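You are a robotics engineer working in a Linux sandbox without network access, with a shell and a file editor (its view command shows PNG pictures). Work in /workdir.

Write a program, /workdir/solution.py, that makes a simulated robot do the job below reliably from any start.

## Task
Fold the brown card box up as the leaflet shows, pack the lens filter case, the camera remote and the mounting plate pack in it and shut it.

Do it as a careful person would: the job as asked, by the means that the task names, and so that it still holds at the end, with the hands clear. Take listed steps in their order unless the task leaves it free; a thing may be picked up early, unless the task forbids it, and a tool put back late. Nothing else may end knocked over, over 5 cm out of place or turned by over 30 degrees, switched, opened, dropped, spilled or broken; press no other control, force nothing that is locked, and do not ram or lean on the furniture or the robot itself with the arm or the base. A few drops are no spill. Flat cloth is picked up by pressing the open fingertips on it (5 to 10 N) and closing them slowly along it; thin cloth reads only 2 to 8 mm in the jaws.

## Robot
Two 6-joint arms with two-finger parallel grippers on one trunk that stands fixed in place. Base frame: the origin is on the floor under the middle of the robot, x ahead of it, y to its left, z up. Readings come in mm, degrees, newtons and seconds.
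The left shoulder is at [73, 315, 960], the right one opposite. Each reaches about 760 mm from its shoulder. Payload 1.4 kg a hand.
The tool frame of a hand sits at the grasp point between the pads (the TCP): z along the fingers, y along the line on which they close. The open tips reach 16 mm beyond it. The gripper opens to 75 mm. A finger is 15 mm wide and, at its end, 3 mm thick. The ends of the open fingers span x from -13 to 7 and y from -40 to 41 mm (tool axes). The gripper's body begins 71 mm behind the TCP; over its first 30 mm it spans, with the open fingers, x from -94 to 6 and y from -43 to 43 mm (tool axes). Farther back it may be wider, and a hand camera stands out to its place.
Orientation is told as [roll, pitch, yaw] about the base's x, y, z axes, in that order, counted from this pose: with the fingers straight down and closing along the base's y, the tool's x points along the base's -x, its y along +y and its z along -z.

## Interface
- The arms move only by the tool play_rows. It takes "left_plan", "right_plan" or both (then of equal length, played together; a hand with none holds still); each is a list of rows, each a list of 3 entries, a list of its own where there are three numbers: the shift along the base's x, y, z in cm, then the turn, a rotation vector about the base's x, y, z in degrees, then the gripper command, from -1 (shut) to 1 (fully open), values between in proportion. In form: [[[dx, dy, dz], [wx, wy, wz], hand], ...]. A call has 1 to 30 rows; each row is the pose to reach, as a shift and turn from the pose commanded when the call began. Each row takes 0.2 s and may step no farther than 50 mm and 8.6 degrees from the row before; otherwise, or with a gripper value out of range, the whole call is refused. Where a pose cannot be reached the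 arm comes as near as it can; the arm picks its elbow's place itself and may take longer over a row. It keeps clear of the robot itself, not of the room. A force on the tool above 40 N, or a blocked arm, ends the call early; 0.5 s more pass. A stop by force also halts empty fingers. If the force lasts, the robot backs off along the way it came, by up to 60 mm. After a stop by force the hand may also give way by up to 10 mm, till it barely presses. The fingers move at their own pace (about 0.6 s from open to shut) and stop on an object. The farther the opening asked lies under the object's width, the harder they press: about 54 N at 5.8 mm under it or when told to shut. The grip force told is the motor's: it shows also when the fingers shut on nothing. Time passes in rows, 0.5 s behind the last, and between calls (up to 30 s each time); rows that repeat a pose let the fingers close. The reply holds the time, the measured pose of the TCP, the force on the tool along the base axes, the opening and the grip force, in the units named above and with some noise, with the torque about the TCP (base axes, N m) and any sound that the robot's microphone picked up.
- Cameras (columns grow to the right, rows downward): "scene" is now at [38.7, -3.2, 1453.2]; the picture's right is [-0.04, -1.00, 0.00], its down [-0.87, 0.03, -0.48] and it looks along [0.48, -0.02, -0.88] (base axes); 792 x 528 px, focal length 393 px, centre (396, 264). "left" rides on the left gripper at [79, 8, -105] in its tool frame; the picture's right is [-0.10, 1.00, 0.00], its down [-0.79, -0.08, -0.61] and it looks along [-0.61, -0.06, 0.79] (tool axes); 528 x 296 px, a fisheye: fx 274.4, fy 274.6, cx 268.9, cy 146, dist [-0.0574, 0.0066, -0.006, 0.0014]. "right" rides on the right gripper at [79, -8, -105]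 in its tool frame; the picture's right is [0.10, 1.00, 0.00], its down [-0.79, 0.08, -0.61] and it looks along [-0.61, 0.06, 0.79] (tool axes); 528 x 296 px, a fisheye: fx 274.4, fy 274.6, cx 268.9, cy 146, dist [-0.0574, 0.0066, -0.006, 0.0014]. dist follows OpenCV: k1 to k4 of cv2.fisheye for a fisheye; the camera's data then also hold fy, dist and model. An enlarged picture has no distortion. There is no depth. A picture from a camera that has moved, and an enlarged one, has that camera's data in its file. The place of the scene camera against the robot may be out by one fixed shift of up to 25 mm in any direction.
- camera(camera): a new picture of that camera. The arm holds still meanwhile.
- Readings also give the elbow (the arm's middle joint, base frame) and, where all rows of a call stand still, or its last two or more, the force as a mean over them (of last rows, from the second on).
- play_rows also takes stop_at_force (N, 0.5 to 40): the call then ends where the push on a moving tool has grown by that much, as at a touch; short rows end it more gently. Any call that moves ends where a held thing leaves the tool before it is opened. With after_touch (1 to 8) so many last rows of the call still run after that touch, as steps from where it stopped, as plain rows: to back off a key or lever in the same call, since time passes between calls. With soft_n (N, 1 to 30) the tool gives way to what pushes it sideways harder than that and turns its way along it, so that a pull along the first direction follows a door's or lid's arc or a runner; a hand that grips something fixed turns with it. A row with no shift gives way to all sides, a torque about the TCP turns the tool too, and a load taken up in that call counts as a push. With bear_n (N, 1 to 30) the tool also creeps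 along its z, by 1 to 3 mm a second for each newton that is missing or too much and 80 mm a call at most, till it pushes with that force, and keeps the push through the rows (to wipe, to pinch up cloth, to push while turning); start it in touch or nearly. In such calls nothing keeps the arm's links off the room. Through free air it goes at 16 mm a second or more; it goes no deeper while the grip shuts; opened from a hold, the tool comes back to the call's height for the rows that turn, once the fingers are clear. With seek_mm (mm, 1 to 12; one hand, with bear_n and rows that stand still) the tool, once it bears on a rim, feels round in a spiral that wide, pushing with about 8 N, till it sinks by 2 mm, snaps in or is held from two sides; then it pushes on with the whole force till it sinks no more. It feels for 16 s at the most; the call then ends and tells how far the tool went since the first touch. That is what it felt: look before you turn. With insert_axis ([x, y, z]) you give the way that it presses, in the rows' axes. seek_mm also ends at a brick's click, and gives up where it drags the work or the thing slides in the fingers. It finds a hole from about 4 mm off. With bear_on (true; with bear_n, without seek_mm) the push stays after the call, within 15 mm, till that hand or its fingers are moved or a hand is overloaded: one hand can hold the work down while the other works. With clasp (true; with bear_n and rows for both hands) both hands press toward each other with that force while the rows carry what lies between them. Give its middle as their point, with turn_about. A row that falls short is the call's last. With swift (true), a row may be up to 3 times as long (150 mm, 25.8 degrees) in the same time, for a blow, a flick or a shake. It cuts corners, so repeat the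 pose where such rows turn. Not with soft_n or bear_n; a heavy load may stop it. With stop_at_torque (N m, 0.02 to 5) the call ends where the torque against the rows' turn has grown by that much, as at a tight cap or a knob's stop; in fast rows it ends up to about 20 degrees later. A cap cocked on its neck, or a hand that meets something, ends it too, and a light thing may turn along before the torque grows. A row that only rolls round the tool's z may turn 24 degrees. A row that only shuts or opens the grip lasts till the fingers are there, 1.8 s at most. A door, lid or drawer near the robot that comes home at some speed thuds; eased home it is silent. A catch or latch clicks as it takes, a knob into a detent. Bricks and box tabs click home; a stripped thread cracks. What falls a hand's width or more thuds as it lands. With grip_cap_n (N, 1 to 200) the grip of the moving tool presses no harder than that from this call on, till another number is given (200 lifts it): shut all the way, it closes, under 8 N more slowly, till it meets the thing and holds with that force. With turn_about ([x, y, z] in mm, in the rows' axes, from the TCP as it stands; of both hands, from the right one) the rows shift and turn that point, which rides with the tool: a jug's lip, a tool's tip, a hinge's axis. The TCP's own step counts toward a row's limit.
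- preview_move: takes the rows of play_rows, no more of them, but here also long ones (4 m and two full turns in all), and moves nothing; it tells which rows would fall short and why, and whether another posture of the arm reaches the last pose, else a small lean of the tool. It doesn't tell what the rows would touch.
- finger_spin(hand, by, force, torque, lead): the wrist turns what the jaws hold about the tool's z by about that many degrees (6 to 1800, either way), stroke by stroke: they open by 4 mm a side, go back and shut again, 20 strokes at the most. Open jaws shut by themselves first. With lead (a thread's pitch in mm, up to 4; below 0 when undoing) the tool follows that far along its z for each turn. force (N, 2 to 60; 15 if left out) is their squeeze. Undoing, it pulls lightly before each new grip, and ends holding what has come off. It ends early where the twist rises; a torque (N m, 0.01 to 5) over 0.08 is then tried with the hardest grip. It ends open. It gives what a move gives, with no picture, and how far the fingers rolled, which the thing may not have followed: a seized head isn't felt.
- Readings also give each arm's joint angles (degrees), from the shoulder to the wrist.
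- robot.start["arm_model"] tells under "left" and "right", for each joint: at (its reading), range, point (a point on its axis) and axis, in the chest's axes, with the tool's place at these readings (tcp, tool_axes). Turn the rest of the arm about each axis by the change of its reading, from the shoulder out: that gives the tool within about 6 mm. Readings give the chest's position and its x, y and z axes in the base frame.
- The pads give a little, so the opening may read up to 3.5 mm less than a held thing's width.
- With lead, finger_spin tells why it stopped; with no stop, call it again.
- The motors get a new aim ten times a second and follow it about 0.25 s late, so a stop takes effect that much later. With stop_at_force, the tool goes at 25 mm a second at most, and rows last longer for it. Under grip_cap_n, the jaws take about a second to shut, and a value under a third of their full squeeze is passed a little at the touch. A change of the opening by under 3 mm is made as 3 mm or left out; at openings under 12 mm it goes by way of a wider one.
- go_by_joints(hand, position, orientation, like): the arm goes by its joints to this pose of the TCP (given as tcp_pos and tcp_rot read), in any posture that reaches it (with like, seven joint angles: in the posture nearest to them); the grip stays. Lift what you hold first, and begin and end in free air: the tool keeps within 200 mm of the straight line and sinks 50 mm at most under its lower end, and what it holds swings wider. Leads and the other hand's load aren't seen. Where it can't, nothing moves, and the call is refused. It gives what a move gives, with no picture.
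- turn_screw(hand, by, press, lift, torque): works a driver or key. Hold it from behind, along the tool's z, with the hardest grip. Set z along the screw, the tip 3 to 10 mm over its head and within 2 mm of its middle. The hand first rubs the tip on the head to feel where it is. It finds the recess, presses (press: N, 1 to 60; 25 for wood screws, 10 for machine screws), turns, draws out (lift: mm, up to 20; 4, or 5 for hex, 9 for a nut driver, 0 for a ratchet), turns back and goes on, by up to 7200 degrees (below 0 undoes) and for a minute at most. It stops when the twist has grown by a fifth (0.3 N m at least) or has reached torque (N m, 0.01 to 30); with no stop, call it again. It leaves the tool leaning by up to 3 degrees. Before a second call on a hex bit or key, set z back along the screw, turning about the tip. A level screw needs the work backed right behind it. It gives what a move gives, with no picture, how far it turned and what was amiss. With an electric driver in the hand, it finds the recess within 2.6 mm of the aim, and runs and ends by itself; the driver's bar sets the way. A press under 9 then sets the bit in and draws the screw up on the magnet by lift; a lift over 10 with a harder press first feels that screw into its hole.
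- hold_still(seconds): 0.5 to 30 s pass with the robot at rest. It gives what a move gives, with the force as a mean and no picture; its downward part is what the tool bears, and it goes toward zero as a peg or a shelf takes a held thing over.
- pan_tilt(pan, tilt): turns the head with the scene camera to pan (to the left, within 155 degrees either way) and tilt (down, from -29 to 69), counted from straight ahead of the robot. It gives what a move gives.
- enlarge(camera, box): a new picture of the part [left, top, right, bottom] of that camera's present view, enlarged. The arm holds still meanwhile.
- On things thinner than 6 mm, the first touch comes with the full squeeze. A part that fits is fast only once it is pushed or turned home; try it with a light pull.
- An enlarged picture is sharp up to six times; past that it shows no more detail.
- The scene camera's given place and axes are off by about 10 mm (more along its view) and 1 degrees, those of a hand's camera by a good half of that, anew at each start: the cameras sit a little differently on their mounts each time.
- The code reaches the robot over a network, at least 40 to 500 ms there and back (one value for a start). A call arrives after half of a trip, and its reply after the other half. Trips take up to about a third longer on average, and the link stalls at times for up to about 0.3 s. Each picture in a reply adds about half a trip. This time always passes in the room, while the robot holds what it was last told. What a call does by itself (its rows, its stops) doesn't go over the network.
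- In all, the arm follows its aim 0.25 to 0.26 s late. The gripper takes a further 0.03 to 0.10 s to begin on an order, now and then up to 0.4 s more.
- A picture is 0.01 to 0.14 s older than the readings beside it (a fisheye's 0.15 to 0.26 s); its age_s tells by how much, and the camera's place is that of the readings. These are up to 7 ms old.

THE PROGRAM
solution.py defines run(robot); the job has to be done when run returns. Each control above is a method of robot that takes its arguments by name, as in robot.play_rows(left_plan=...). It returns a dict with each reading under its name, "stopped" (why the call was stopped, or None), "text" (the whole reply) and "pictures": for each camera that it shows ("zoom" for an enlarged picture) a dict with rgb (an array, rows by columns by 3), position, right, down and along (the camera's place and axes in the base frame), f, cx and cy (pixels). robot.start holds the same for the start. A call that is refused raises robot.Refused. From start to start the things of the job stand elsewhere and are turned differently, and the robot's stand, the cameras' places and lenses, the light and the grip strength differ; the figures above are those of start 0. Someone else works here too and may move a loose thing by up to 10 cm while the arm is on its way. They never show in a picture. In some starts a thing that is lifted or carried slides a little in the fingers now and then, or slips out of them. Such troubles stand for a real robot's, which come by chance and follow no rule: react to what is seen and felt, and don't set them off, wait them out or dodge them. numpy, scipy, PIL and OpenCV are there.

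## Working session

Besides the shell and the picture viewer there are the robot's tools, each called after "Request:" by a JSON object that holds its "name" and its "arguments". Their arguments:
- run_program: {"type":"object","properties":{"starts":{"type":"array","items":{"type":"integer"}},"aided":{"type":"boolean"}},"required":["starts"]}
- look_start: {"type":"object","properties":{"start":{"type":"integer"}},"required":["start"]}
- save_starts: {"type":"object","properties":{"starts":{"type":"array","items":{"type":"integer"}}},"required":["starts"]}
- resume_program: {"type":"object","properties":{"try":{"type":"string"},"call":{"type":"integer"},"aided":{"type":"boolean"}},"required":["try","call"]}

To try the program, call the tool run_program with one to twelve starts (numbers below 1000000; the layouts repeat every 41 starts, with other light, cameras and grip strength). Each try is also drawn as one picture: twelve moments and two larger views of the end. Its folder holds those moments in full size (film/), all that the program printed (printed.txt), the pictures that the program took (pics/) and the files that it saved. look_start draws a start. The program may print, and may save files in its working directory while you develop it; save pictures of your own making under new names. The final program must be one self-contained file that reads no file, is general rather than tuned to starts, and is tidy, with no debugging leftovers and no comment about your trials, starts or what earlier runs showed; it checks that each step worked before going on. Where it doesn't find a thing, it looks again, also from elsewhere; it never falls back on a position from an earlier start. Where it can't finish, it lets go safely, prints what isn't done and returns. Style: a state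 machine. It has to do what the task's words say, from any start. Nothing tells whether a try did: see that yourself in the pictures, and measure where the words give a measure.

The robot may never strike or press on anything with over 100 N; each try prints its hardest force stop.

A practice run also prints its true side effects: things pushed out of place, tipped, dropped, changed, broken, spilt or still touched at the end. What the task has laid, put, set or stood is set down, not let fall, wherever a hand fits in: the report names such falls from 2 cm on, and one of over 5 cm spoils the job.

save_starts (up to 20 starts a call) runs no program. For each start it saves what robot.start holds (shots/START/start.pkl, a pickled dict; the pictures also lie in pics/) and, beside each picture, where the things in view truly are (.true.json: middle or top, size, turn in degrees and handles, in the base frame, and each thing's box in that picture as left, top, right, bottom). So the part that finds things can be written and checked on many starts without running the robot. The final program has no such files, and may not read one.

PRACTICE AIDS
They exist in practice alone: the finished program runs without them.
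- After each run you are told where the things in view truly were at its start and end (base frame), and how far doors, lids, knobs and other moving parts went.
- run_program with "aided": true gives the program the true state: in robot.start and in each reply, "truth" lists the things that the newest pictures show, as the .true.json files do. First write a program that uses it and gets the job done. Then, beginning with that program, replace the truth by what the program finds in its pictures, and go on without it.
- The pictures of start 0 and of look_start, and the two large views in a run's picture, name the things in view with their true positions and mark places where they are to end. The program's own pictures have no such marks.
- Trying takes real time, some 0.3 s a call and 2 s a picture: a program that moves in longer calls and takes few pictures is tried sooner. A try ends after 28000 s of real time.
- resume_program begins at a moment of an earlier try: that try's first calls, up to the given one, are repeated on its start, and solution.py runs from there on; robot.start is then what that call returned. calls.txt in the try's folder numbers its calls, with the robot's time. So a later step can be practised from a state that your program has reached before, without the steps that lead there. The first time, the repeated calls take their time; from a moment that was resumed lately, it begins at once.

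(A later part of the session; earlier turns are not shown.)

View /workdir/view/in.png

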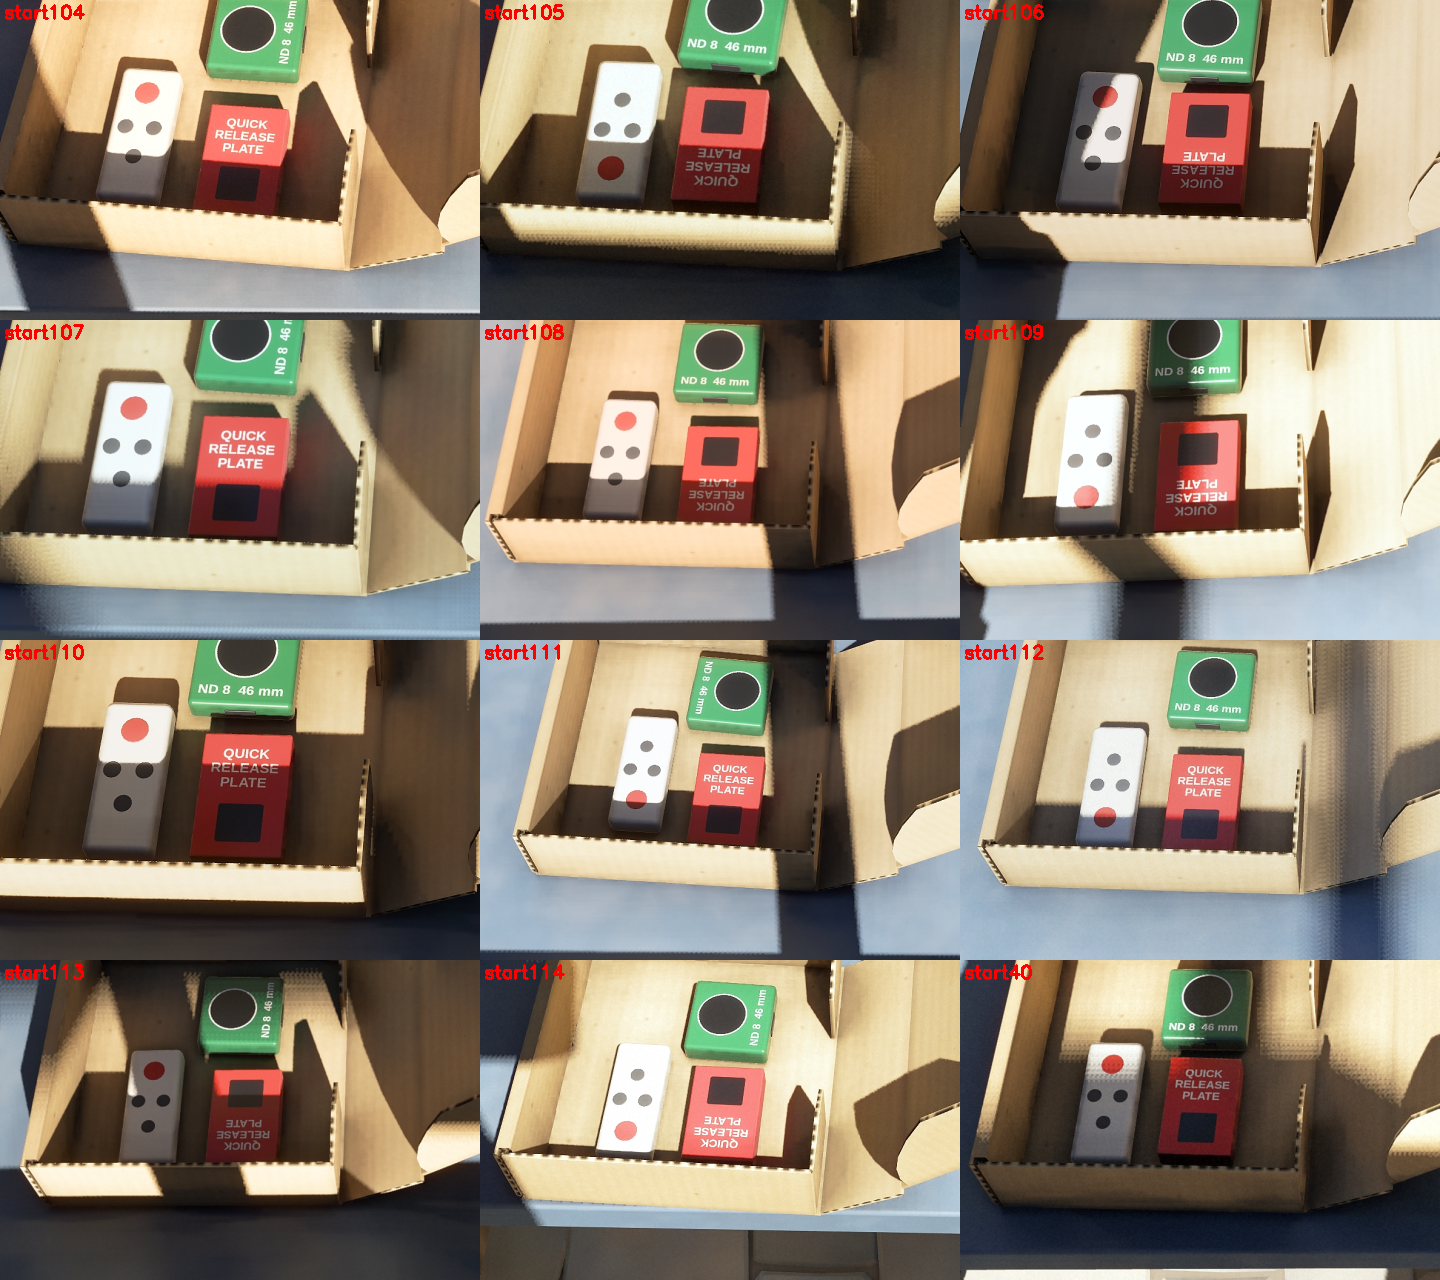

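View /workdir/view/end.png

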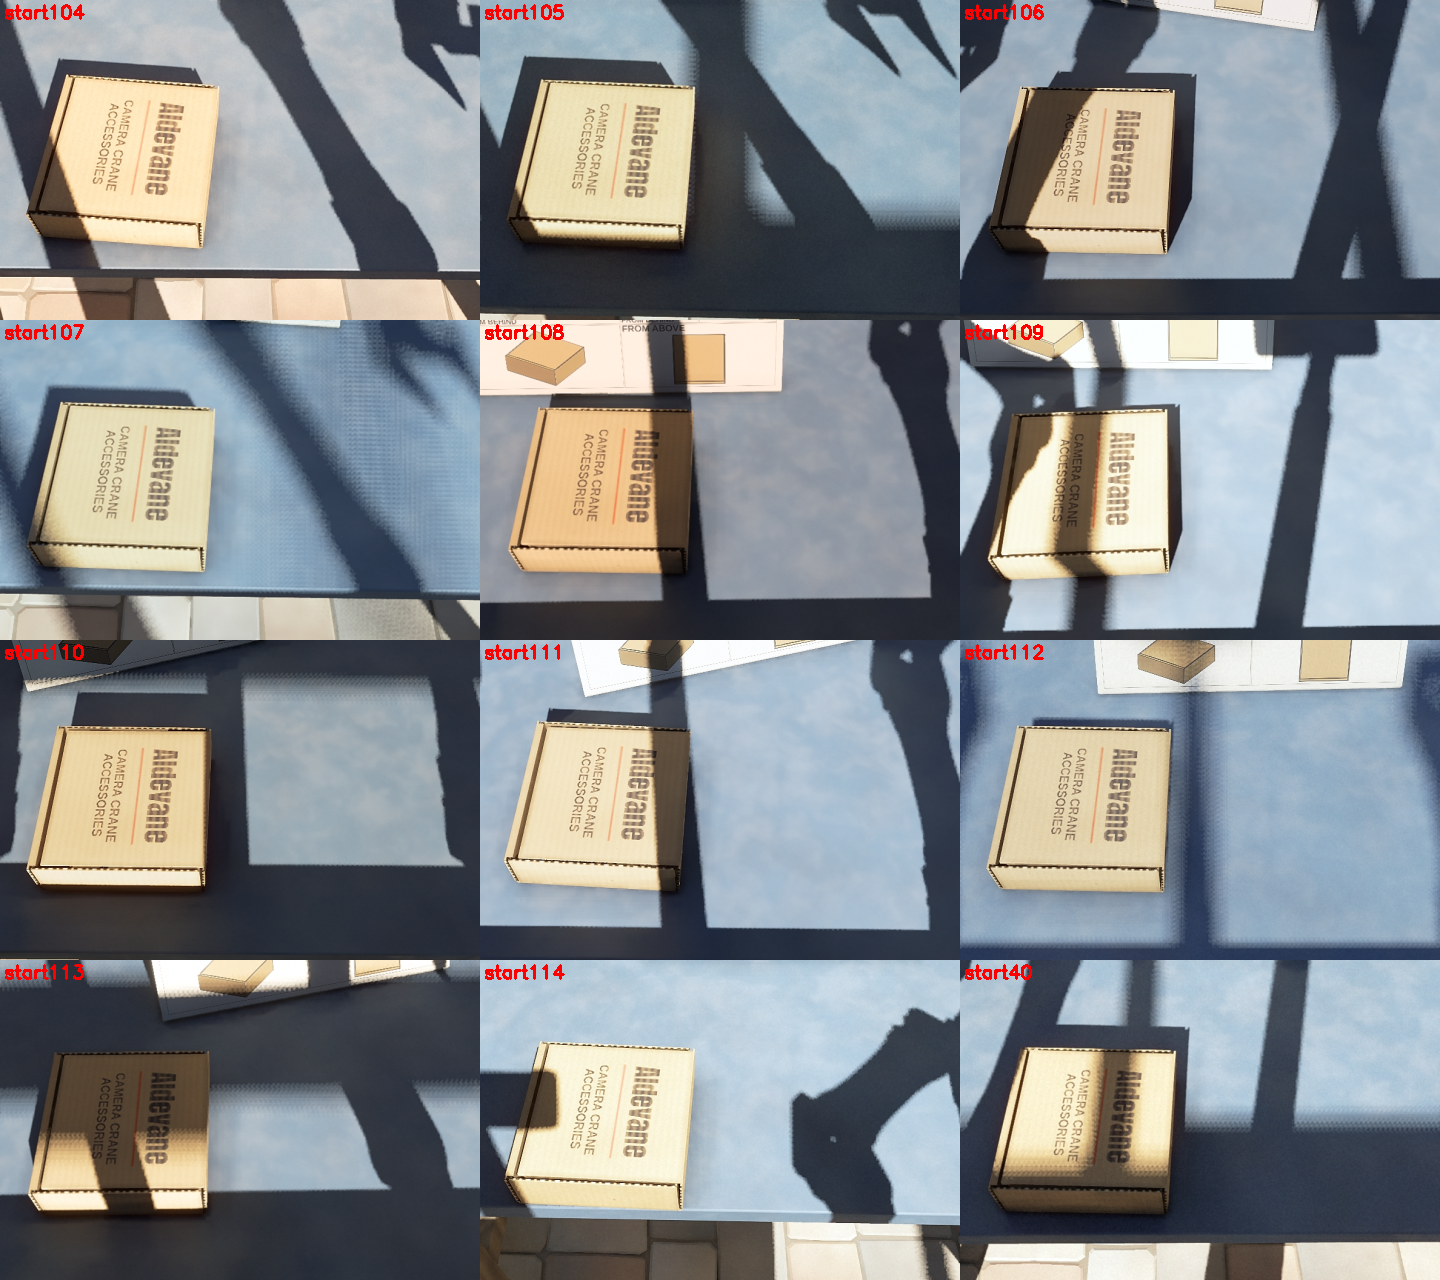

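```bash
cd /workdir && cut -d' ' -f4- runs/102_start*/calls.txt | sort | uniq -c | sort -rn | head -20; for d in runs/102_start*; do echo $d hand-camera pictures after the survey: $(ls $d/pics/*_left.png $d/pics/*_right.png | sed 's/.*\///' | sort | awk -F_ '$1>140' | tr '\n' ' '); done; sed -n 100,192p src/f_job.py
```

```text
   4273 play_rows
   1483 enlarge
   1456 go_by_joints
    587 camera
    581 hold_still
     12 pan_tilt
runs/102_start104 hand-camera pictures after the survey: 151_left.png 161_left.png 178_left.png 471_right.png 680_left.png 701_left.png 721_right.png
runs/102_start105 hand-camera pictures after the survey: 152_left.png 702_left.png 722_left.png 742_left.png 762_right.png 778_right.png
runs/102_start106 hand-camera pictures after the survey: 153_left.png 176_left.png 646_left.png 666_left.png 687_right.png
runs/102_start107 hand-camera pictures after the survey: 141_right.png 382_right.png 572_left.png 593_left.png 613_left.png 633_right.png 649_right.png
runs/102_start108 hand-camera pictures after the survey: 206_right.png 624_left.png 645_left.png 665_right.png 698_right.png
runs/102_start109 hand-camera pictures after the survey: 642_left.png 663_left.png 681_left.png 702_right.png 734_right.png
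runs/102_start110 hand-camera pictures after the survey: 153_left.png 459_right.png 678_left.png 698_left.png 719_right.png
runs/102_start111 hand-camera pictures after the survey: 142_right.png 157_left.png 648_left.png 667_left.png 688_right.png
runs/102_start112 hand-camera pictures after the survey: 152_left.png 634_left.png 655_left.png 675_right.png
runs/102_start113 hand-camera pictures after the survey: 152_left.png 173_left.png 484_right.png 694_left.png 714_left.png 734_right.png
runs/102_start114 hand-camera pictures after the survey: 141_right.png 156_left.png 168_left.png 189_left.png 682_left.png 701_left.png 722_right.png 741_right.png
runs/102_start40 hand-camera pictures after the survey: 152_left.png 639_left.png 659_left.png 670_left.png 689_right.png

    def swept(self, *places):
        return np.concatenate([self.box.changed(place).corners() for place in (self.box.place,) + places])

    def clear_way(self, goal):
        for _ in range(8):
            items = self.eyes.items(self.box)
            blocking = [name for name, item in items.items() if not self.box.contains(item)
                        and outside(item_corners(name, item), self.swept(goal)).min() < 22]
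            if not blocking:
                return
            self.set_aside(blocking[0], items)
        raise Stuck("a thing stays in the box's way")

    def obstacles(self, name, items):
        """A function that tells how deep points of a hand would reach into things other than this one."""
        solids = [item_corners(other, item) for other, item in items.items() if other != name] + list(self.box.solids())

        def depth(points):
            far_out = (points[..., 2] > TABLE + 30) & (points[..., 0] > self.eyes.table_edge + 250)
            result = np.where(far_out & (self.eyes.room_at(points) < 10), 5.0, 0.0)
            for solid in solids:
                low = points[..., 2] < solid[:, 2].max() + 5
                if low.any():
                    result[low] = np.maximum(result[low], 6 - outside(points[low], solid))
            return np.minimum(result, 12)
        return depth

    def take(self, plane, name, item):
        """Pick a thing up if the hand's camera finds it in place, or if the head has twice seen it there."""
        self.hands.reach_for(plane, name)
        seen = self.eyes.item(name, item, self.box, plane.hand)
        if seen and length(seen.origin - item.origin) < 15 and abs(wrap(seen.yaw - item.yaw, 90)) < 12:
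            plane.origin = seen.origin
        elif length(self.unconfirmed.get(name, 0) - item.origin) > 5:
            self.unconfirmed[name] = item.origin
            self.rig.lift(plane.hand, 40)
            return False
        return self.hands.pick(plane, name)

    def set_aside(self, name, items):
        """Move a thing to a free spot beside the work, within easy reach."""
        item = items[name]
        leans = (0, 10, -10, 20, -20, 30, 38, 44)
        plane, cost = self.hands.grips(name, item, self.obstacles(name, items), leans, (0, 12, -12, 24, -24))[0]
        if cost > IN_REACH + 6:
            shift = self.free_way(name, items, plane.hand)
            half = np.min(vec(*ITEMS[name]) / 2 / np.maximum(abs(unit(shift) @ item.axes)[:2], 0.01))
            self.slide(name, item, shift, (-half - 7, 0, half - 12))
        elif self.take(plane, name, item):
            self.deliver(plane, self.free_spot(name, items, plane), name, 30)
        self.look()

    def slide(self, name, item, shift, starts):
        plane, roll, start = self.hands.raking_way(item, shift, starts)
        self.hands.reach_for(plane, name, roll)
        plane.origin = (self.eyes.item(name, item, self.box, plane.hand) or item).origin
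        self.hands.rake(plane, roll, start, length(shift))

    def deliver(self, source, target, name, height):
        if self.hands.put(source, target, name, height):
            self.eyes.last_seen[name] = Place(*target.origin[:2], atand(target.inward[1], target.inward[0]))

    def crowding(self, name, items, spots, places):
        """By how much spots for a thing lack room from the box at some places, from other things and from edges."""
        short = np.maximum(0, 85 - outside(spots, self.swept(*places))) + np.maximum(0, 65 - self.eyes.room_at(spots))
        for other, item in items.items():
            if other != name:
                short += np.maximum(0, 105 - length(spots - item.origin))
        return short

    def free_way(self, name, items, hand):
        """A shift that brings a thing nearer to a shoulder and keeps it clear of the rest."""
        start = items[name].origin
        turns = np.arange(-50, 51, 10)
        shifts = 110 * turn(2, turns) @ unit((SHOULDER[hand] - start) * (1, 1, 0))
        crowding = sum(self.crowding(name, items, start + share * shifts, ()) for share in (0.5, 1))
        return easiest(shifts, crowding + 0.5 * abs(turns))[0]

    def free_spot(self, name, items, plane):
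        """The plane in which to set a held thing down, square to the arm and out of the box's way."""
        spots = grid(np.arange(270, 600, 15), np.arange(-600, 601, 15), [TABLE])
        spots = spots[abs(length((spots - SHOULDER[plane.hand])[:, :2]) - 370) < 130]
        first = {"sides": 0, "ears": 2, "front": 2, "lid panels": 3}.get(self.state, 5)
        crowding = self.crowding(name, items, spots, list(self.places.values())[first:6])
        across = np.cross(UP, unit((spots - SHOULDER[plane.hand]) * (1, 1, 0)))
        targets = [Plane(self.rig, plane.hand, spot, inward, side, plane.lean)
                   for spot, inward in zip(spots, across) for side in (1, -1)]
        tips, axes = map(np.array, zip(*(target.keys(((0, 2, 0), (0, 85, 0))) for target in targets)))
        costs = np.repeat(crowding + 0.02 * length(spots - plane.origin), 2) + strain(plane.hand, tips, axes)
        costs += np.maximum(0, 50 - clearance(tips, axes).min(axis=1))
        return easiest(targets, costs)[0]
```

Request:
{"name": "run_program", "arguments": {"starts": [115,116,117,118,119,120,121,122,123,124,125,126]}}

```text
start 115: the program ran to its end; ended at 908 s after 637 calls; force stops 0; side effects: none; picture: runs/103_start115/film.png
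truly, at the start (base frame, mm): brown card box middle [468.0, 83.0, 741.0], turned 170.0 degrees; lens filter case middle [601.0, 336.0, 748.0], turned 28.0 degrees; brown card box inside top [467.0, 81.0, 743.0], turned 170.0 degrees; camera remote middle [481.0, 444.0, 748.0], turned -89.0 degrees; mounting plate pack middle [413.0, -353.0, 748.0], turned -65.0 degrees; brown card box right front ear middle [369.0, 220.0, 741.0], turned to -0.0 degrees (shut 90.0, open 0.0); brown card box right back ear middle [328.0, -12.0, 741.0], turned to 0.0 degrees (shut 90.0, open 0.0); brown card box right lid wing middle [317.0, -135.0, 741.0], turned to 0.0 degrees (shut 90.0, open 0.0); brown card box right side middle [348.0, 104.0, 741.0], turned to -0.0 degrees (shut 90.0, open 0.0); brown card box wall top middle [494.0, 235.0, 741.0], turned to -0.0 degrees (shut 90.0, open 0.0); brown card box front wall middle [489.0, 202.0, 741.0], turned to -0.0 degrees (shut 90.0, open 0.0); brown card box inner wall middle [500.0, 267.0, 741.0], turned to -0.0 degrees (shut 90.0, open 0.0); brown card box back wall middle [446.0, -36.0, 741.0], turned to -0.0 degrees (shut 90.0, open 0.0); brown card box lid middle [426.0, -151.0, 741.0], turned to -0.0 degrees (shut 90.0, open 0.0); brown card box lid flap middle [407.0, -260.0, 741.0], turned to 0.0 degrees (shut 90.0, open 0.0); brown card box left lid wing middle [534.0, -174.0, 741.0], turned to 0.0 degrees (shut 90.0, open 0.0)
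truly, at the end (base frame, mm): brown card box middle [426.0, 145.0, 741.0], turned -180.0 degrees; lens filter case middle [464.0, 123.0, 751.0], turned -3.0 degrees; camera remote middle [395.0, 178.0, 751.0], turned -90.0 degrees; brown card box wall top middle [425.0, 234.0, 801.0], turned to 84.2 degrees (shut 90.0, open 0.0); brown card box front wall middle [425.0, 237.0, 771.0], turned to 89.6 degrees (shut 90.0, open 0.0); brown card box inner wall middle [425.0, 230.0, 772.0], turned to 95.1 degrees (shut 90.0, open 0.0); brown card box lid flap middle [425.0, 225.0, 777.0], turned to 88.1 degrees (shut 90.0, open 0.0); brown card box right side middle [334.0, 144.0, 771.0], turned to 89.5 degrees (shut 90.0, open 0.0); brown card box right lid wing middle [340.0, 141.0, 778.0], turned to 92.0 degrees (shut 90.0, open 0.0); brown card box lid middle [426.0, 138.0, 801.0], turned to 91.7 degrees (shut 90.0, open 0.0)
truly, parts that move: brown card box right front ear turns from 90 (shut) to 0 (open) degrees: -0 at the start, -5.8 to 150.3 on the way, 89.6 at the end; brown card box right back ear turns from 90 (shut) to 0 (open) degrees: 0 at the start, -6 to 156.4 on the way, 89.7 at the end; brown card box right lid wing turns from 90 (shut) to 0 (open) degrees: 0 at the start, 0 to 156.2 on the way, 92 at the end; brown card box right side turns from 90 (shut) to 0 (open) degrees: -0 at the start, -0 to 138.6 on the way, 89.5 at the end; brown card box wall top turns from 90 (shut) to 0 (open) degrees: -0 at the start, -0.2 to 88.2 on the way, 84.2 at the end; brown card box front wall turns from 90 (shut) to 0 (open) degrees: -0 at the start, -0.2 to 90.8 on the way, 89.6 at the end; brown card box inner wall turns from 90 (shut) to 0 (open) degrees: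 -0 at the start, -0.1 to 115.7 on the way, 95.1 at the end; brown card box back wall turns from 90 (shut) to 0 (open) degrees: -0 at the start, -0.9 to 90.4 on the way, 87.9 at the end
The box is folded, packed and shut.

start 116: the program ran to its end; ended at 1150 s after 661 calls; force stops 1, the hardest at 40 N; side effects: none; picture: runs/103_start116/film.png
truly, at the start (base frame, mm): brown card box middle [487.0, 70.0, 741.0], turned -177.0 degrees; lens filter case middle [400.0, 374.0, 748.0], turned 108.0 degrees; brown card box inside top [487.0, 68.0, 743.0], turned -177.0 degrees; camera remote middle [643.0, 366.0, 748.0], turned 40.0 degrees; mounting plate pack middle [618.0, -443.0, 748.0], turned -96.0 degrees; brown card box right front ear middle [361.0, 182.0, 741.0], turned to -0.0 degrees (shut 90.0, open 0.0); brown card box right back ear middle [371.0, -53.0, 741.0], turned to 0.0 degrees (shut 90.0, open 0.0); brown card box right side middle [366.0, 65.0, 741.0], turned to -0.0 degrees (shut 90.0, open 0.0); brown card box wall top middle [480.0, 224.0, 741.0], turned to -0.0 degrees (shut 90.0, open 0.0); brown card box front wall middle [482.0, 191.0, 741.0], turned to -0.0 degrees (shut 90.0, open 0.0); brown card box inner wall middle [479.0, 257.0, 741.0], turned to -0.0 degrees (shut 90.0, open 0.0); brown card box right lid wing middle [388.0, -176.0, 741.0], turned to 0.0 degrees (shut 90.0, open 0.0); brown card box back wall middle [493.0, -51.0, 741.0], turned to -0.0 degrees (shut 90.0, open 0.0); brown card box lid middle [498.0, -167.0, 741.0], turned to 0.0 degrees (shut 90.0, open 0.0); brown card box left front ear middle [603.0, 193.0, 741.0], turned to -0.0 degrees (shut 90.0, open 0.0); brown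 card box left side middle [608.0, 76.0, 741.0], turned to 0.0 degrees (shut 90.0, open 0.0)
truly, at the end (base frame, mm): brown card box middle [425.0, 149.0, 741.0], turned -179.0 degrees; lens filter case middle [467.0, 129.0, 751.0], turned 180.0 degrees; camera remote middle [395.0, 182.0, 751.0], turned 92.0 degrees; brown card box wall top middle [423.0, 237.0, 801.0], turned to 85.0 degrees (shut 90.0, open 0.0); brown card box front wall middle [423.0, 240.0, 771.0], turned to 89.5 degrees (shut 90.0, open 0.0); brown card box inner wall middle [424.0, 233.0, 772.0], turned to 94.3 degrees (shut 90.0, open 0.0); brown card box lid flap middle [424.0, 229.0, 777.0], turned to 88.1 degrees (shut 90.0, open 0.0); brown card box right side middle [334.0, 147.0, 771.0], turned to 89.5 degrees (shut 90.0, open 0.0); brown card box right lid wing middle [340.0, 144.0, 778.0], turned to 92.6 degrees (shut 90.0, open 0.0); brown card box lid middle [426.0, 142.0, 801.0], turned to 91.7 degrees (shut 90.0, open 0.0)
truly, parts that move: brown card box right front ear turns from 90 (shut) to 0 (open) degrees: -0 at the start, -6 to 150.8 on the way, 89.6 at the end; brown card box right back ear turns from 90 (shut) to 0 (open) degrees: 0 at the start, -6.1 to 156.3 on the way, 89.7 at the end; brown card box right side turns from 90 (shut) to 0 (open) degrees: -0 at the start, -0 to 138.7 on the way, 89.5 at the end; brown card box wall top turns from 90 (shut) to 0 (open) degrees: -0 at the start, -1.2 to 88.8 on the way, 85 at the end; brown card box front wall turns from 90 (shut) to 0 (open) degrees: -0 at the start, -0.2 to 90.9 on the way, 89.5 at the end; brown card box inner wall turns from 90 (shut) to 0 (open) degrees: -0 at the start, -0.1 to 115.2 on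 the way, 94.3 at the end; brown card box right lid wing turns from 90 (shut) to 0 (open) degrees: 0 at the start, 0 to 156.7 on the way, 92.6 at the end; brown card box back wall turns from 90 (shut) to 0 (open) degrees: -0 at the start, -1.3 to 90.4 on the way, 87.9 at the end
The box is folded, packed and shut.

start 117: the program ran to its end; ended at 902 s after 652 calls; force stops 1, the hardest at 40 N; side effects: none; picture: runs/103_start117/film.png
truly, at the start (base frame, mm): brown card box middle [478.0, 124.0, 741.0], turned 170.0 degrees; lens filter case middle [492.0, 486.0, 748.0], turned -160.0 degrees; brown card box inside top [477.0, 123.0, 743.0], turned 170.0 degrees; camera remote middle [352.0, 357.0, 748.0], turned -19.0 degrees; mounting plate pack middle [428.0, -438.0, 748.0], turned 157.0 degrees; brown card box right lid wing middle [328.0, -95.0, 741.0], turned to 0.0 degrees (shut 90.0, open 0.0); brown card box right back ear middle [339.0, 29.0, 741.0], turned to 0.0 degrees (shut 90.0, open 0.0); brown card box right front ear middle [378.0, 261.0, 741.0], turned to -0.0 degrees (shut 90.0, open 0.0); brown card box lid middle [438.0, -110.0, 741.0], turned to 0.0 degrees (shut 90.0, open 0.0); brown card box back wall middle [457.0, 5.0, 741.0], turned to -0.0 degrees (shut 90.0, open 0.0); brown card box right side middle [358.0, 145.0, 741.0], turned to -0.0 degrees (shut 90.0, open 0.0); brown card box lid flap middle [419.0, -219.0, 741.0], turned to 0.0 degrees (shut 90.0, open 0.0); brown card box front wall middle [498.0, 244.0, 741.0], turned to -0.0 degrees (shut 90.0, open 0.0); brown card box wall top middle [504.0, 276.0, 741.0], turned to -0.0 degrees (shut 90.0, open 0.0); brown card box inner wall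 middle [509.0, 308.0, 741.0], turned to -0.0 degrees (shut 90.0, open 0.0); brown card box left lid wing middle [546.0, -132.0, 741.0], turned to 0.0 degrees (shut 90.0, open 0.0)
truly, at the end (base frame, mm): brown card box middle [439.0, 114.0, 741.0], turned 176.0 degrees; lens filter case middle [480.0, 89.0, 751.0], turned 173.0 degrees; camera remote middle [414.0, 149.0, 751.0], turned -94.0 degrees; brown card box right front ear middle [383.0, 207.0, 771.0], turned to 89.6 degrees (shut 90.0, open 0.0); brown card box wall top middle [445.0, 202.0, 801.0], turned to 84.7 degrees (shut 90.0, open 0.0); brown card box front wall middle [446.0, 206.0, 771.0], turned to 89.5 degrees (shut 90.0, open 0.0); brown card box inner wall middle [445.0, 198.0, 772.0], turned to 94.5 degrees (shut 90.0, open 0.0); brown card box lid flap middle [445.0, 194.0, 777.0], turned to 88.1 degrees (shut 90.0, open 0.0); brown card box right side middle [348.0, 121.0, 771.0], turned to 89.5 degrees (shut 90.0, open 0.0); brown card box right lid wing middle [353.0, 117.0, 778.0], turned to 93.1 degrees (shut 90.0, open 0.0); brown card box lid middle [438.0, 107.0, 801.0], turned to 91.7 degrees (shut 90.0, open 0.0)
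truly, parts that move: brown card box right lid wing turns from 90 (shut) to 0 (open) degrees: 0 at the start, 0 to 158 on the way, 93.1 at the end; brown card box right back ear turns from 90 (shut) to 0 (open) degrees: 0 at the start, -5.6 to 158 on the way, 90.1 at the end; brown card box right front ear turns from 90 (shut) to 0 (open) degrees: -0 at the start, -5.5 to 150.3 on the way, 89.6 at the end; brown card box lid turns from 90 (shut) to 0 (open) degrees: 0 at the start, -1.2 to 91.8 on the way, 91.7 at the end; brown card box back wall turns from 90 (shut) to 0 (open) degrees: -0 at the start, -1.1 to 90.4 on the way, 87.9 at the end; brown card box right side turns from 90 (shut) to 0 (open) degrees: -0 at the start, -0 to 138.4 on the way, 89.5 at the end; brown card box lid flap turns from 90 (shut) to 0 (open) degrees: 0 at the start, 0 to 136.8 on the way, 88.1 at the end; brown card box front wall turns from 90 (shut) to 0 (open) degrees: -0 at the start, -0.2 to 90.8 on the way, 89.5 at the end
The box is folded, packed and shut.

start 118: the program ran to its end; ended at 1025 s after 736 calls; force stops 0; side effects: none; picture: runs/103_start118/film.png
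truly, at the start (base frame, mm): brown card box middle [486.0, 35.0, 741.0], turned -176.0 degrees; lens filter case middle [495.0, 339.0, 748.0], turned 142.0 degrees; brown card box inside top [486.0, 34.0, 743.0], turned -176.0 degrees; camera remote middle [614.0, 336.0, 748.0], turned 13.0 degrees; mounting plate pack middle [561.0, -392.0, 748.0], turned 38.0 degrees; brown card box right back ear middle [373.0, -90.0, 741.0], turned to 0.0 degrees (shut 90.0, open 0.0); brown card box right side middle [365.0, 27.0, 741.0], turned to -0.0 degrees (shut 90.0, open 0.0); brown card box right lid wing middle [392.0, -212.0, 741.0], turned to 0.0 degrees (shut 90.0, open 0.0); brown card box right front ear middle [358.0, 145.0, 741.0], turned to -0.0 degrees (shut 90.0, open 0.0); brown card box back wall middle [494.0, -86.0, 741.0], turned to -0.0 degrees (shut 90.0, open 0.0); brown card box lid middle [502.0, -202.0, 741.0], turned to 0.0 degrees (shut 90.0, open 0.0); brown card box front wall middle [478.0, 156.0, 741.0], turned to -0.0 degrees (shut 90.0, open 0.0); brown card box wall top middle [476.0, 189.0, 741.0], turned to -0.0 degrees (shut 90.0, open 0.0); brown card box inner wall middle [474.0, 221.0, 741.0], turned to -0.0 degrees (shut 90.0, open 0.0); brown card box left back ear middle [615.0, -74.0, 741.0], turned to 0.0 degrees (shut 90.0, open 0.0); brown card box left side middle [607.0, 43.0, 741.0], turned to 0.0 degrees (shut 90.0, open 0.0)
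truly, at the end (base frame, mm): brown card box middle [427.0, 137.0, 741.0], turned 180.0 degrees; lens filter case middle [467.0, 115.0, 751.0], turned 177.0 degrees; brown card box wall top middle [428.0, 225.0, 801.0], turned to 85.1 degrees (shut 90.0, open 0.0); brown card box front wall middle [428.0, 229.0, 771.0], turned to 89.5 degrees (shut 90.0, open 0.0); brown card box inner wall middle [428.0, 222.0, 772.0], turned to 94.2 degrees (shut 90.0, open 0.0); brown card box lid flap middle [428.0, 217.0, 773.0], turned to 87.1 degrees (shut 90.0, open 0.0); brown card box right side middle [336.0, 137.0, 771.0], turned to 90.3 degrees (shut 90.0, open 0.0); brown card box right lid wing middle [341.0, 134.0, 776.0], turned to 91.7 degrees (shut 90.0, open 0.0); brown card box lid middle [427.0, 130.0, 799.0], turned to 92.8 degrees (shut 90.0, open 0.0)
truly, parts that move: brown card box right back ear turns from 90 (shut) to 0 (open) degrees: 0 at the start, -5.6 to 159.5 on the way, 91.4 at the end; brown card box right side turns from 90 (shut) to 0 (open) degrees: -0 at the start, -0 to 138.4 on the way, 90.3 at the end; brown card box right lid wing turns from 90 (shut) to 0 (open) degrees: 0 at the start, 0 to 155.8 on the way, 91.7 at the end; brown card box right front ear turns from 90 (shut) to 0 (open) degrees: -0 at the start, -5.5 to 149.4 on the way, 89.6 at the end; brown card box back wall turns from 90 (shut) to 0 (open) degrees: -0 at the start, -1.2 to 90.4 on the way, 88.1 at the end; brown card box lid turns from 90 (shut) to 0 (open) degrees: 0 at the start, -1.2 to 93.7 on the way, 92.8 at the end; brown card box front wall turns from 90 (shut) to 0 (open) degrees: -0 at the start, -0.2 to 91 on the way, 89.5 at the end; brown card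 box wall top turns from 90 (shut) to 0 (open) degrees: -0 at the start, -0 to 88.7 on the way, 85.1 at the end
The box is folded, packed and shut.

start 119: the program ran to its end; ended at 987 s after 650 calls; force stops 0; side effects: none; picture: runs/103_start119/film.png
truly, at the start (base frame, mm): brown card box middle [441.0, 19.0, 741.0], turned 167.0 degrees; lens filter case middle [331.0, 250.0, 748.0], turned 68.0 degrees; brown card box inside top [440.0, 18.0, 743.0], turned 167.0 degrees; camera remote middle [413.0, 402.0, 748.0], turned -153.0 degrees; mounting plate pack middle [634.0, -414.0, 748.0], turned 86.0 degrees; brown card box right back ear middle [296.0, -67.0, 741.0], turned to 0.0 degrees (shut 90.0, open 0.0); brown card box right front ear middle [350.0, 162.0, 741.0], turned to -0.0 degrees (shut 90.0, open 0.0); brown card box right side middle [323.0, 47.0, 741.0], turned to -0.0 degrees (shut 90.0, open 0.0); brown card box right lid wing middle [277.0, -190.0, 741.0], turned to 0.0 degrees (shut 90.0, open 0.0); brown card box back wall middle [412.0, -99.0, 741.0], turned to -0.0 degrees (shut 90.0, open 0.0); brown card box lid middle [386.0, -211.0, 741.0], turned to 0.0 degrees (shut 90.0, open 0.0); brown card box front wall middle [469.0, 137.0, 741.0], turned to -0.0 degrees (shut 90.0, open 0.0); brown card box wall top middle [476.0, 169.0, 741.0], turned to -0.0 degrees (shut 90.0, open 0.0); brown card box inner wall middle [484.0, 201.0, 741.0], turned to -0.0 degrees (shut 90.0, open 0.0); brown card box left back ear middle [531.0, -123.0, 741.0], turned to 0.0 degrees (shut 90.0, open 0.0); brown card box lid flap middle [360.0, -320.0, 741.0], turned to 0.0 degrees (shut 90.0, open 0.0)
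truly, at the end (base frame, mm): brown card box middle [435.0, 129.0, 741.0], turned 178.0 degrees; lens filter case middle [476.0, 107.0, 751.0], turned -3.0 degrees; camera remote middle [411.0, 161.0, 751.0], turned -90.0 degrees; brown card box right front ear middle [375.0, 219.0, 771.0], turned to 89.6 degrees (shut 90.0, open 0.0); brown card box wall top middle [437.0, 218.0, 801.0], turned to 83.9 degrees (shut 90.0, open 0.0); brown card box front wall middle [438.0, 221.0, 771.0], turned to 89.6 degrees (shut 90.0, open 0.0); brown card box inner wall middle [437.0, 214.0, 772.0], turned to 95.4 degrees (shut 90.0, open 0.0); brown card box lid flap middle [437.0, 209.0, 776.0], turned to 88.0 degrees (shut 90.0, open 0.0); brown card box right side middle [343.0, 132.0, 771.0], turned to 89.5 degrees (shut 90.0, open 0.0); brown card box right lid wing middle [349.0, 128.0, 778.0], turned to 92.9 degrees (shut 90.0, open 0.0); brown card box lid middle [435.0, 122.0, 801.0], turned to 91.8 degrees (shut 90.0, open 0.0)
truly, parts that move: brown card box right back ear turns from 90 (shut) to 0 (open) degrees: 0 at the start, -5.8 to 158.4 on the way, 90.7 at the end; brown card box right front ear turns from 90 (shut) to 0 (open) degrees: -0 at the start, -5.7 to 149.2 on the way, 89.6 at the end; brown card box right side turns from 90 (shut) to 0 (open) degrees: -0 at the start, -0 to 138.5 on the way, 89.5 at the end; brown card box right lid wing turns from 90 (shut) to 0 (open) degrees: 0 at the start, 0 to 157.5 on the way, 92.9 at the end; brown card box back wall turns from 90 (shut) to 0 (open) degrees: -0 at the start, -1.2 to 90.4 on the way, 87.9 at the end; brown card box lid turns from 90 (shut) to 0 (open) degrees: 0 at the start, -1.1 to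 92.2 on the way, 91.8 at the end; brown card box front wall turns from 90 (shut) to 0 (open) degrees: -0 at the start, -0.2 to 90.8 on the way, 89.6 at the end; brown card box wall top turns from 90 (shut) to 0 (open) degrees: -0 at the start, -0.2 to 87.1 on the way, 83.9 at the end
The box is folded, packed and shut.

start 120: the program ran to its end; ended at 1058 s after 731 calls; force stops 2, the hardest at 40 N; side effects: none; picture: runs/103_start120/film.png
truly, at the start (base frame, mm): brown card box middle [532.0, 36.0, 741.0], turned -173.0 degrees; lens filter case middle [445.0, 319.0, 748.0], turned 93.0 degrees; brown card box inside top [533.0, 34.0, 743.0], turned -173.0 degrees; camera remote middle [541.0, 370.0, 748.0], turned 108.0 degrees; mounting plate pack middle [547.0, -438.0, 748.0], turned 13.0 degrees; brown card box right back ear middle [427.0, -96.0, 741.0], turned to 0.0 degrees (shut 90.0, open 0.0); brown card box right side middle [412.0, 21.0, 741.0], turned to -0.0 degrees (shut 90.0, open 0.0); brown card box right front ear middle [398.0, 138.0, 741.0], turned to -0.0 degrees (shut 90.0, open 0.0); brown card box right lid wing middle [453.0, -217.0, 741.0], turned to 0.0 degrees (shut 90.0, open 0.0); brown card box back wall middle [548.0, -84.0, 741.0], turned to -0.0 degrees (shut 90.0, open 0.0); brown card box lid middle [562.0, -199.0, 741.0], turned to 0.0 degrees (shut 90.0, open 0.0); brown card box front wall middle [517.0, 156.0, 741.0], turned to -0.0 degrees (shut 90.0, open 0.0); brown card box wall top middle [513.0, 189.0, 741.0], turned to -0.0 degrees (shut 90.0, open 0.0); brown card box inner wall middle [509.0, 221.0, 741.0], turned to -0.0 degrees (shut 90.0, open 0.0)
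truly, at the end (base frame, mm): brown card box middle [450.0, 133.0, 741.0], turned 178.0 degrees; lens filter case middle [492.0, 108.0, 751.0], turned 176.0 degrees; brown card box wall top middle [453.0, 221.0, 801.0], turned to 84.8 degrees (shut 90.0, open 0.0); brown card box front wall middle [453.0, 225.0, 771.0], turned to 89.5 degrees (shut 90.0, open 0.0); brown card box inner wall middle [453.0, 217.0, 772.0], turned to 94.5 degrees (shut 90.0, open 0.0); brown card box lid flap middle [453.0, 213.0, 773.0], turned to 87.1 degrees (shut 90.0, open 0.0); brown card box right side middle [358.0, 136.0, 771.0], turned to 89.6 degrees (shut 90.0, open 0.0); brown card box right lid wing middle [363.0, 132.0, 776.0], turned to 91.4 degrees (shut 90.0, open 0.0); brown card box lid middle [450.0, 126.0, 799.0], turned to 92.8 degrees (shut 90.0, open 0.0)
truly, parts that move: brown card box right back ear turns from 90 (shut) to 0 (open) degrees: 0 at the start, -4.7 to 155.5 on the way, 90.1 at the end; brown card box right side turns from 90 (shut) to 0 (open) degrees: -0 at the start, -0 to 137.8 on the way, 89.6 at the end; brown card box right front ear turns from 90 (shut) to 0 (open) degrees: -0 at the start, -4.6 to 150.9 on the way, 89.6 at the end; brown card box right lid wing turns from 90 (shut) to 0 (open) degrees: 0 at the start, 0 to 155.2 on the way, 91.4 at the end; brown card box back wall turns from 90 (shut) to 0 (open) degrees: -0 at the start, -0.4 to 90.4 on the way, 87.9 at the end; brown card box lid turns from 90 (shut) to 0 (open) degrees: 0 at the start, -1.2 to 93.4 on the way, 92.8 at the end; brown card box front wall turns from 90 (shut) to 0 (open) degrees: -0 at the start, -0.3 to 90.8 on the way, 89.5 at the end; brown card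 box wall top turns from 90 (shut) to 0 (open) degrees: -0 at the start, -0 to 88.7 on the way, 84.8 at the end
The box is folded, packed and shut.

start 121: the program ran to its end; ended at 1366 s after 815 calls; force stops 0; side effects: none; picture: runs/103_start121/film.png
truly, at the start (base frame, mm): brown card box middle [366.0, 176.0, 741.0], turned 169.0 degrees; lens filter case middle [281.0, 405.0, 748.0], turned -87.0 degrees; brown card box inside top [366.0, 174.0, 743.0], turned 169.0 degrees; camera remote middle [272.0, 501.0, 748.0], turned -38.0 degrees; mounting plate pack middle [384.0, -281.0, 748.0], turned 13.0 degrees; brown card box right front ear middle [270.0, 315.0, 741.0], turned to -0.0 degrees (shut 90.0, open 0.0); brown card box inner wall middle [403.0, 359.0, 741.0], turned to -0.0 degrees (shut 90.0, open 0.0); brown card box wall top middle [396.0, 327.0, 741.0], turned to -0.0 degrees (shut 90.0, open 0.0); brown card box front wall middle [390.0, 295.0, 741.0], turned to -0.0 degrees (shut 90.0, open 0.0); brown card box lid flap middle [298.0, -166.0, 741.0], turned to 0.0 degrees (shut 90.0, open 0.0); brown card box right side middle [247.0, 199.0, 741.0], turned to -0.0 degrees (shut 90.0, open 0.0); brown card box left front ear middle [508.0, 267.0, 741.0], turned to -0.0 degrees (shut 90.0, open 0.0); brown card box left lid wing middle [427.0, -82.0, 741.0], turned to 0.0 degrees (shut 90.0, open 0.0); brown card box lid middle [320.0, -57.0, 741.0], turned to 0.0 degrees (shut 90.0, open 0.0); brown card box left side middle [485.0, 152.0, 741.0], turned to 0.0 degrees (shut 90.0, open 0.0); brown card box right back ear middle [224.0, 84.0, 741.0], turned to 0.0 degrees (shut 90.0, open 0.0)
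truly, at the end (base frame, mm): brown card box middle [446.0, 113.0, 741.0], turned 174.0 degrees; lens filter case middle [482.0, 91.0, 751.0], turned -98.0 degrees; brown card box inside top [446.0, 111.0, 743.0], turned 174.0 degrees; camera remote middle [424.0, 151.0, 751.0], turned -95.0 degrees; brown card box right front ear middle [393.0, 207.0, 771.0], turned to 89.6 degrees (shut 90.0, open 0.0); brown card box wall top middle [455.0, 201.0, 801.0], turned to 84.3 degrees (shut 90.0, open 0.0); brown card box front wall middle [455.0, 204.0, 771.0], turned to 89.6 degrees (shut 90.0, open 0.0); brown card box lid flap middle [454.0, 193.0, 777.0], turned to 88.2 degrees (shut 90.0, open 0.0); brown card box inner wall middle [455.0, 197.0, 772.0], turned to 95.0 degrees (shut 90.0, open 0.0); brown card box right side middle [355.0, 122.0, 771.0], turned to 89.5 degrees (shut 90.0, open 0.0); brown card box right lid wing middle [360.0, 118.0, 778.0], turned to 92.6 degrees (shut 90.0, open 0.0); brown card box lid middle [446.0, 106.0, 801.0], turned to 91.6 degrees (shut 90.0, open 0.0)
truly, parts that move: brown card box right front ear turns from 90 (shut) to 0 (open) degrees: -0 at the start, -6.6 to 150.8 on the way, 89.6 at the end; brown card box inner wall turns from 90 (shut) to 0 (open) degrees: -0 at the start, -0.3 to 121 on the way, 95 at the end; brown card box wall top turns from 90 (shut) to 0 (open) degrees: -0 at the start, -0.3 to 88.7 on the way, 84.3 at the end; brown card box front wall turns from 90 (shut) to 0 (open) degrees: -0 at the start, -0.2 to 90.5 on the way, 89.6 at the end; brown card box lid flap turns from 90 (shut) to 0 (open) degrees: 0 at the start, 0 to 137.1 on the way, 88.2 at the end; brown card box right side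 turns from 90 (shut) to 0 (open) degrees: -0 at the start, -0 to 140.5 on the way, 89.5 at the end; brown card box left front ear turns from 90 (shut) to 0 (open) degrees: -0 at the start, -23.2 to 150.5 on the way, 89.6 at the end; brown card box left lid wing turns from 90 (shut) to 0 (open) degrees: 0 at the start, 0 to 154.4 on the way, 91.5 at the end
The box is folded, packed and shut.

start 122: the program ran to its end; ended at 590 s after 568 calls; force stops 1, the hardest at 40 N; side effects: none; picture: runs/103_start122/film.png
truly, at the start (base frame, mm): brown card box middle [524.0, 48.0, 741.0], turned -166.0 degrees; lens filter case middle [399.0, 424.0, 748.0], turned -124.0 degrees; brown card box inside top [524.0, 47.0, 743.0], turned -166.0 degrees; camera remote middle [396.0, 323.0, 748.0], turned -130.0 degrees; mounting plate pack middle [559.0, -430.0, 748.0], turned -153.0 degrees; brown card box inner wall middle [479.0, 230.0, 741.0], turned to -0.0 degrees (shut 90.0, open 0.0); brown card box right front ear middle [378.0, 134.0, 741.0], turned to -0.0 degrees (shut 90.0, open 0.0); brown card box wall top middle [487.0, 198.0, 741.0], turned to -0.0 degrees (shut 90.0, open 0.0); brown card box front wall middle [495.0, 166.0, 741.0], turned to -0.0 degrees (shut 90.0, open 0.0); brown card box right side middle [406.0, 19.0, 741.0], turned to -0.0 degrees (shut 90.0, open 0.0); brown card box right back ear middle [434.0, -95.0, 741.0], turned to 0.0 degrees (shut 90.0, open 0.0); brown card box left front ear middle [613.0, 192.0, 741.0], turned to -0.0 degrees (shut 90.0, open 0.0); brown card box right lid wing middle [474.0, -212.0, 741.0], turned to 0.0 degrees (shut 90.0, open 0.0); brown card box left side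 middle [641.0, 77.0, 741.0], turned to 0.0 degrees (shut 90.0, open 0.0); brown card box back wall middle [553.0, -69.0, 741.0], turned to -0.0 degrees (shut 90.0, open 0.0); brown card box lid middle [580.0, -182.0, 741.0], turned to 0.0 degrees (shut 90.0, open 0.0)
truly, at the end (base frame, mm): brown card box middle [424.0, 153.0, 742.0], turned -170.0 degrees; lens filter case middle [463.0, 470.0, 748.0], turned -66.0 degrees; brown card box inside top [424.0, 151.0, 743.0], turned -170.0 degrees; camera remote middle [374.0, 529.0, 748.0], turned -54.0 degrees; mounting plate pack middle [559.0, -430.0, 748.0], turned -153.0 degrees; brown card box inner wall middle [391.0, 337.0, 742.0], turned to -0.1 degrees (shut 90.0, open 0.0); brown card box right front ear middle [308.0, 252.0, 771.0], turned to -0.7 degrees (shut 90.0, open 0.0); brown card box wall top middle [397.0, 305.0, 742.0], turned to 0.0 degrees (shut 90.0, open 0.0); brown card box front wall middle [403.0, 272.0, 742.0], turned to 0.0 degrees (shut 90.0, open 0.0); brown card box left front ear middle [496.0, 285.0, 771.0], turned to 0.6 degrees (shut 90.0, open 0.0); brown card box right side middle [329.0, 136.0, 771.0], turned to 80.5 degrees (shut 90.0, open 0.0); brown card box lid flap middle [484.0, -190.0, 742.0], turned to 0.3 degrees (shut 90.0, open 0.0)
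truly, parts that move: brown card box inner wall turns from 90 (shut) to 0 (open) degrees: -0 at the start, -0.1 to 0.1 on the way, -0.1 at the end; brown card box right front ear turns from 90 (shut) to 0 (open) degrees: -0 at the start, -6.7 to 0.2 on the way, -0.7 at the end; brown card box wall top turns from 90 (shut) to 0 (open) degrees: -0 at the start, -0 to 0.3 on the way, 0 at the end; brown card box front wall turns from 90 (shut) to 0 (open) degrees: -0 at the start, -0 to 0.4 on the way, 0 at the end; brown card box right side turns from 90 (shut) to 0 (open) degrees: -0 at the start, -0 to 139.1 on the way, 80.5 at the end; brown card box right back ear turns from 90 (shut) to 0 (open) degrees: 0 at the start, -6.8 to 0 on the way, -0.7 at the end; brown card box left front ear turns from 90 (shut) to 0 (open) degrees: -0 at the start, -22.1 to 7.2 on the way, 0.6 at the end; brown card box right lid wing turns from 90 (shut) to 0 (open) degrees: 0 at the start, 0 to 0.3 on the way, 0.3 at the end
Stopped: the far panel does not stay up. Not done: fold the sides up; turn the ears in; roll the front wall in; fold the lid's wings and flap; raise the back wall; pack the things; shut the box.

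start 123: the program ran to its end; ended at 883 s after 673 calls; force stops 0; side effects: none; picture: runs/103_start123/film.png
truly, at the start (base frame, mm): brown card box middle [519.0, 156.0, 741.0], turned -172.0 degrees; lens filter case middle [445.0, 439.0, 748.0], turned -167.0 degrees; brown card box inside top [519.0, 154.0, 743.0], turned -172.0 degrees; camera remote middle [647.0, 448.0, 748.0], turned 176.0 degrees; mounting plate pack middle [424.0, -384.0, 748.0], turned 142.0 degrees; brown card box right back ear middle [416.0, 22.0, 741.0], turned to 0.0 degrees (shut 90.0, open 0.0); brown card box right side middle [399.0, 139.0, 741.0], turned to -0.0 degrees (shut 90.0, open 0.0); brown card box right lid wing middle [444.0, -98.0, 741.0], turned to 0.0 degrees (shut 90.0, open 0.0); brown card box back wall middle [536.0, 36.0, 741.0], turned to -0.0 degrees (shut 90.0, open 0.0); brown card box right front ear middle [382.0, 255.0, 741.0], turned to -0.0 degrees (shut 90.0, open 0.0); brown card box lid middle [552.0, -79.0, 741.0], turned to 0.0 degrees (shut 90.0, open 0.0); brown card box lid flap middle [568.0, -189.0, 741.0], turned to 0.0 degrees (shut 90.0, open 0.0); brown card box front wall middle [501.0, 276.0, 741.0], turned to -0.0 degrees (shut 90.0, open 0.0); brown card box inner wall middle [492.0, 341.0, 741.0], turned to -0.0 degrees (shut 90.0, open 0.0); brown card box wall top middle [497.0, 309.0, 741.0], turned to -0.0 degrees (shut 90.0, open 0.0); brown card box left back ear middle [655.0, 57.0, 741.0], turned to 0.0 degrees (shut 90.0, open 0.0)
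truly, at the end (base frame, mm): brown card box middle [429.0, 129.0, 741.0], turned 178.0 degrees; camera remote middle [403.0, 163.0, 751.0], turned 88.0 degrees; brown card box wall top middle [433.0, 218.0, 801.0], turned to 84.7 degrees (shut 90.0, open 0.0); brown card box front wall middle [433.0, 221.0, 771.0], turned to 89.5 degrees (shut 90.0, open 0.0); brown card box inner wall middle [433.0, 214.0, 772.0], turned to 94.5 degrees (shut 90.0, open 0.0); brown card box lid flap middle [433.0, 209.0, 777.0], turned to 88.1 degrees (shut 90.0, open 0.0); brown card box right side middle [338.0, 133.0, 771.0], turned to 89.5 degrees (shut 90.0, open 0.0); brown card box right lid wing middle [343.0, 129.0, 778.0], turned to 92.2 degrees (shut 90.0, open 0.0); brown card box lid middle [429.0, 122.0, 801.0], turned to 91.6 degrees (shut 90.0, open 0.0)
truly, parts that move: brown card box right back ear turns from 90 (shut) to 0 (open) degrees: 0 at the start, -6.4 to 155.1 on the way, 89.5 at the end; brown card box right side turns from 90 (shut) to 0 (open) degrees: -0 at the start, -0 to 138.9 on the way, 89.5 at the end; brown card box right lid wing turns from 90 (shut) to 0 (open) degrees: 0 at the start, 0 to 156.6 on the way, 92.2 at the end; brown card box back wall turns from 90 (shut) to 0 (open) degrees: -0 at the start, -0.6 to 90.4 on the way, 87.8 at the end; brown card box right front ear turns from 90 (shut) to 0 (open) degrees: -0 at the start, -6.3 to 150.7 on the way, 89.6 at the end; brown card box lid turns from 90 (shut) to 0 (open) degrees: 0 at the start, -1.2 to 92 on the way, 91.6 at the end; brown card box lid flap turns from 90 (shut) to 0 (open) degrees: 0 at the start, 0 to 136.9 on the way, 88.1 at the end; brown card box front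 wall turns from 90 (shut) to 0 (open) degrees: -0 at the start, -0.2 to 91.3 on the way, 89.5 at the end
The box is folded, packed and shut.

start 124: the program ran to its end; ended at 959 s after 697 calls; force stops 0; side effects: none; picture: runs/103_start124/film.png
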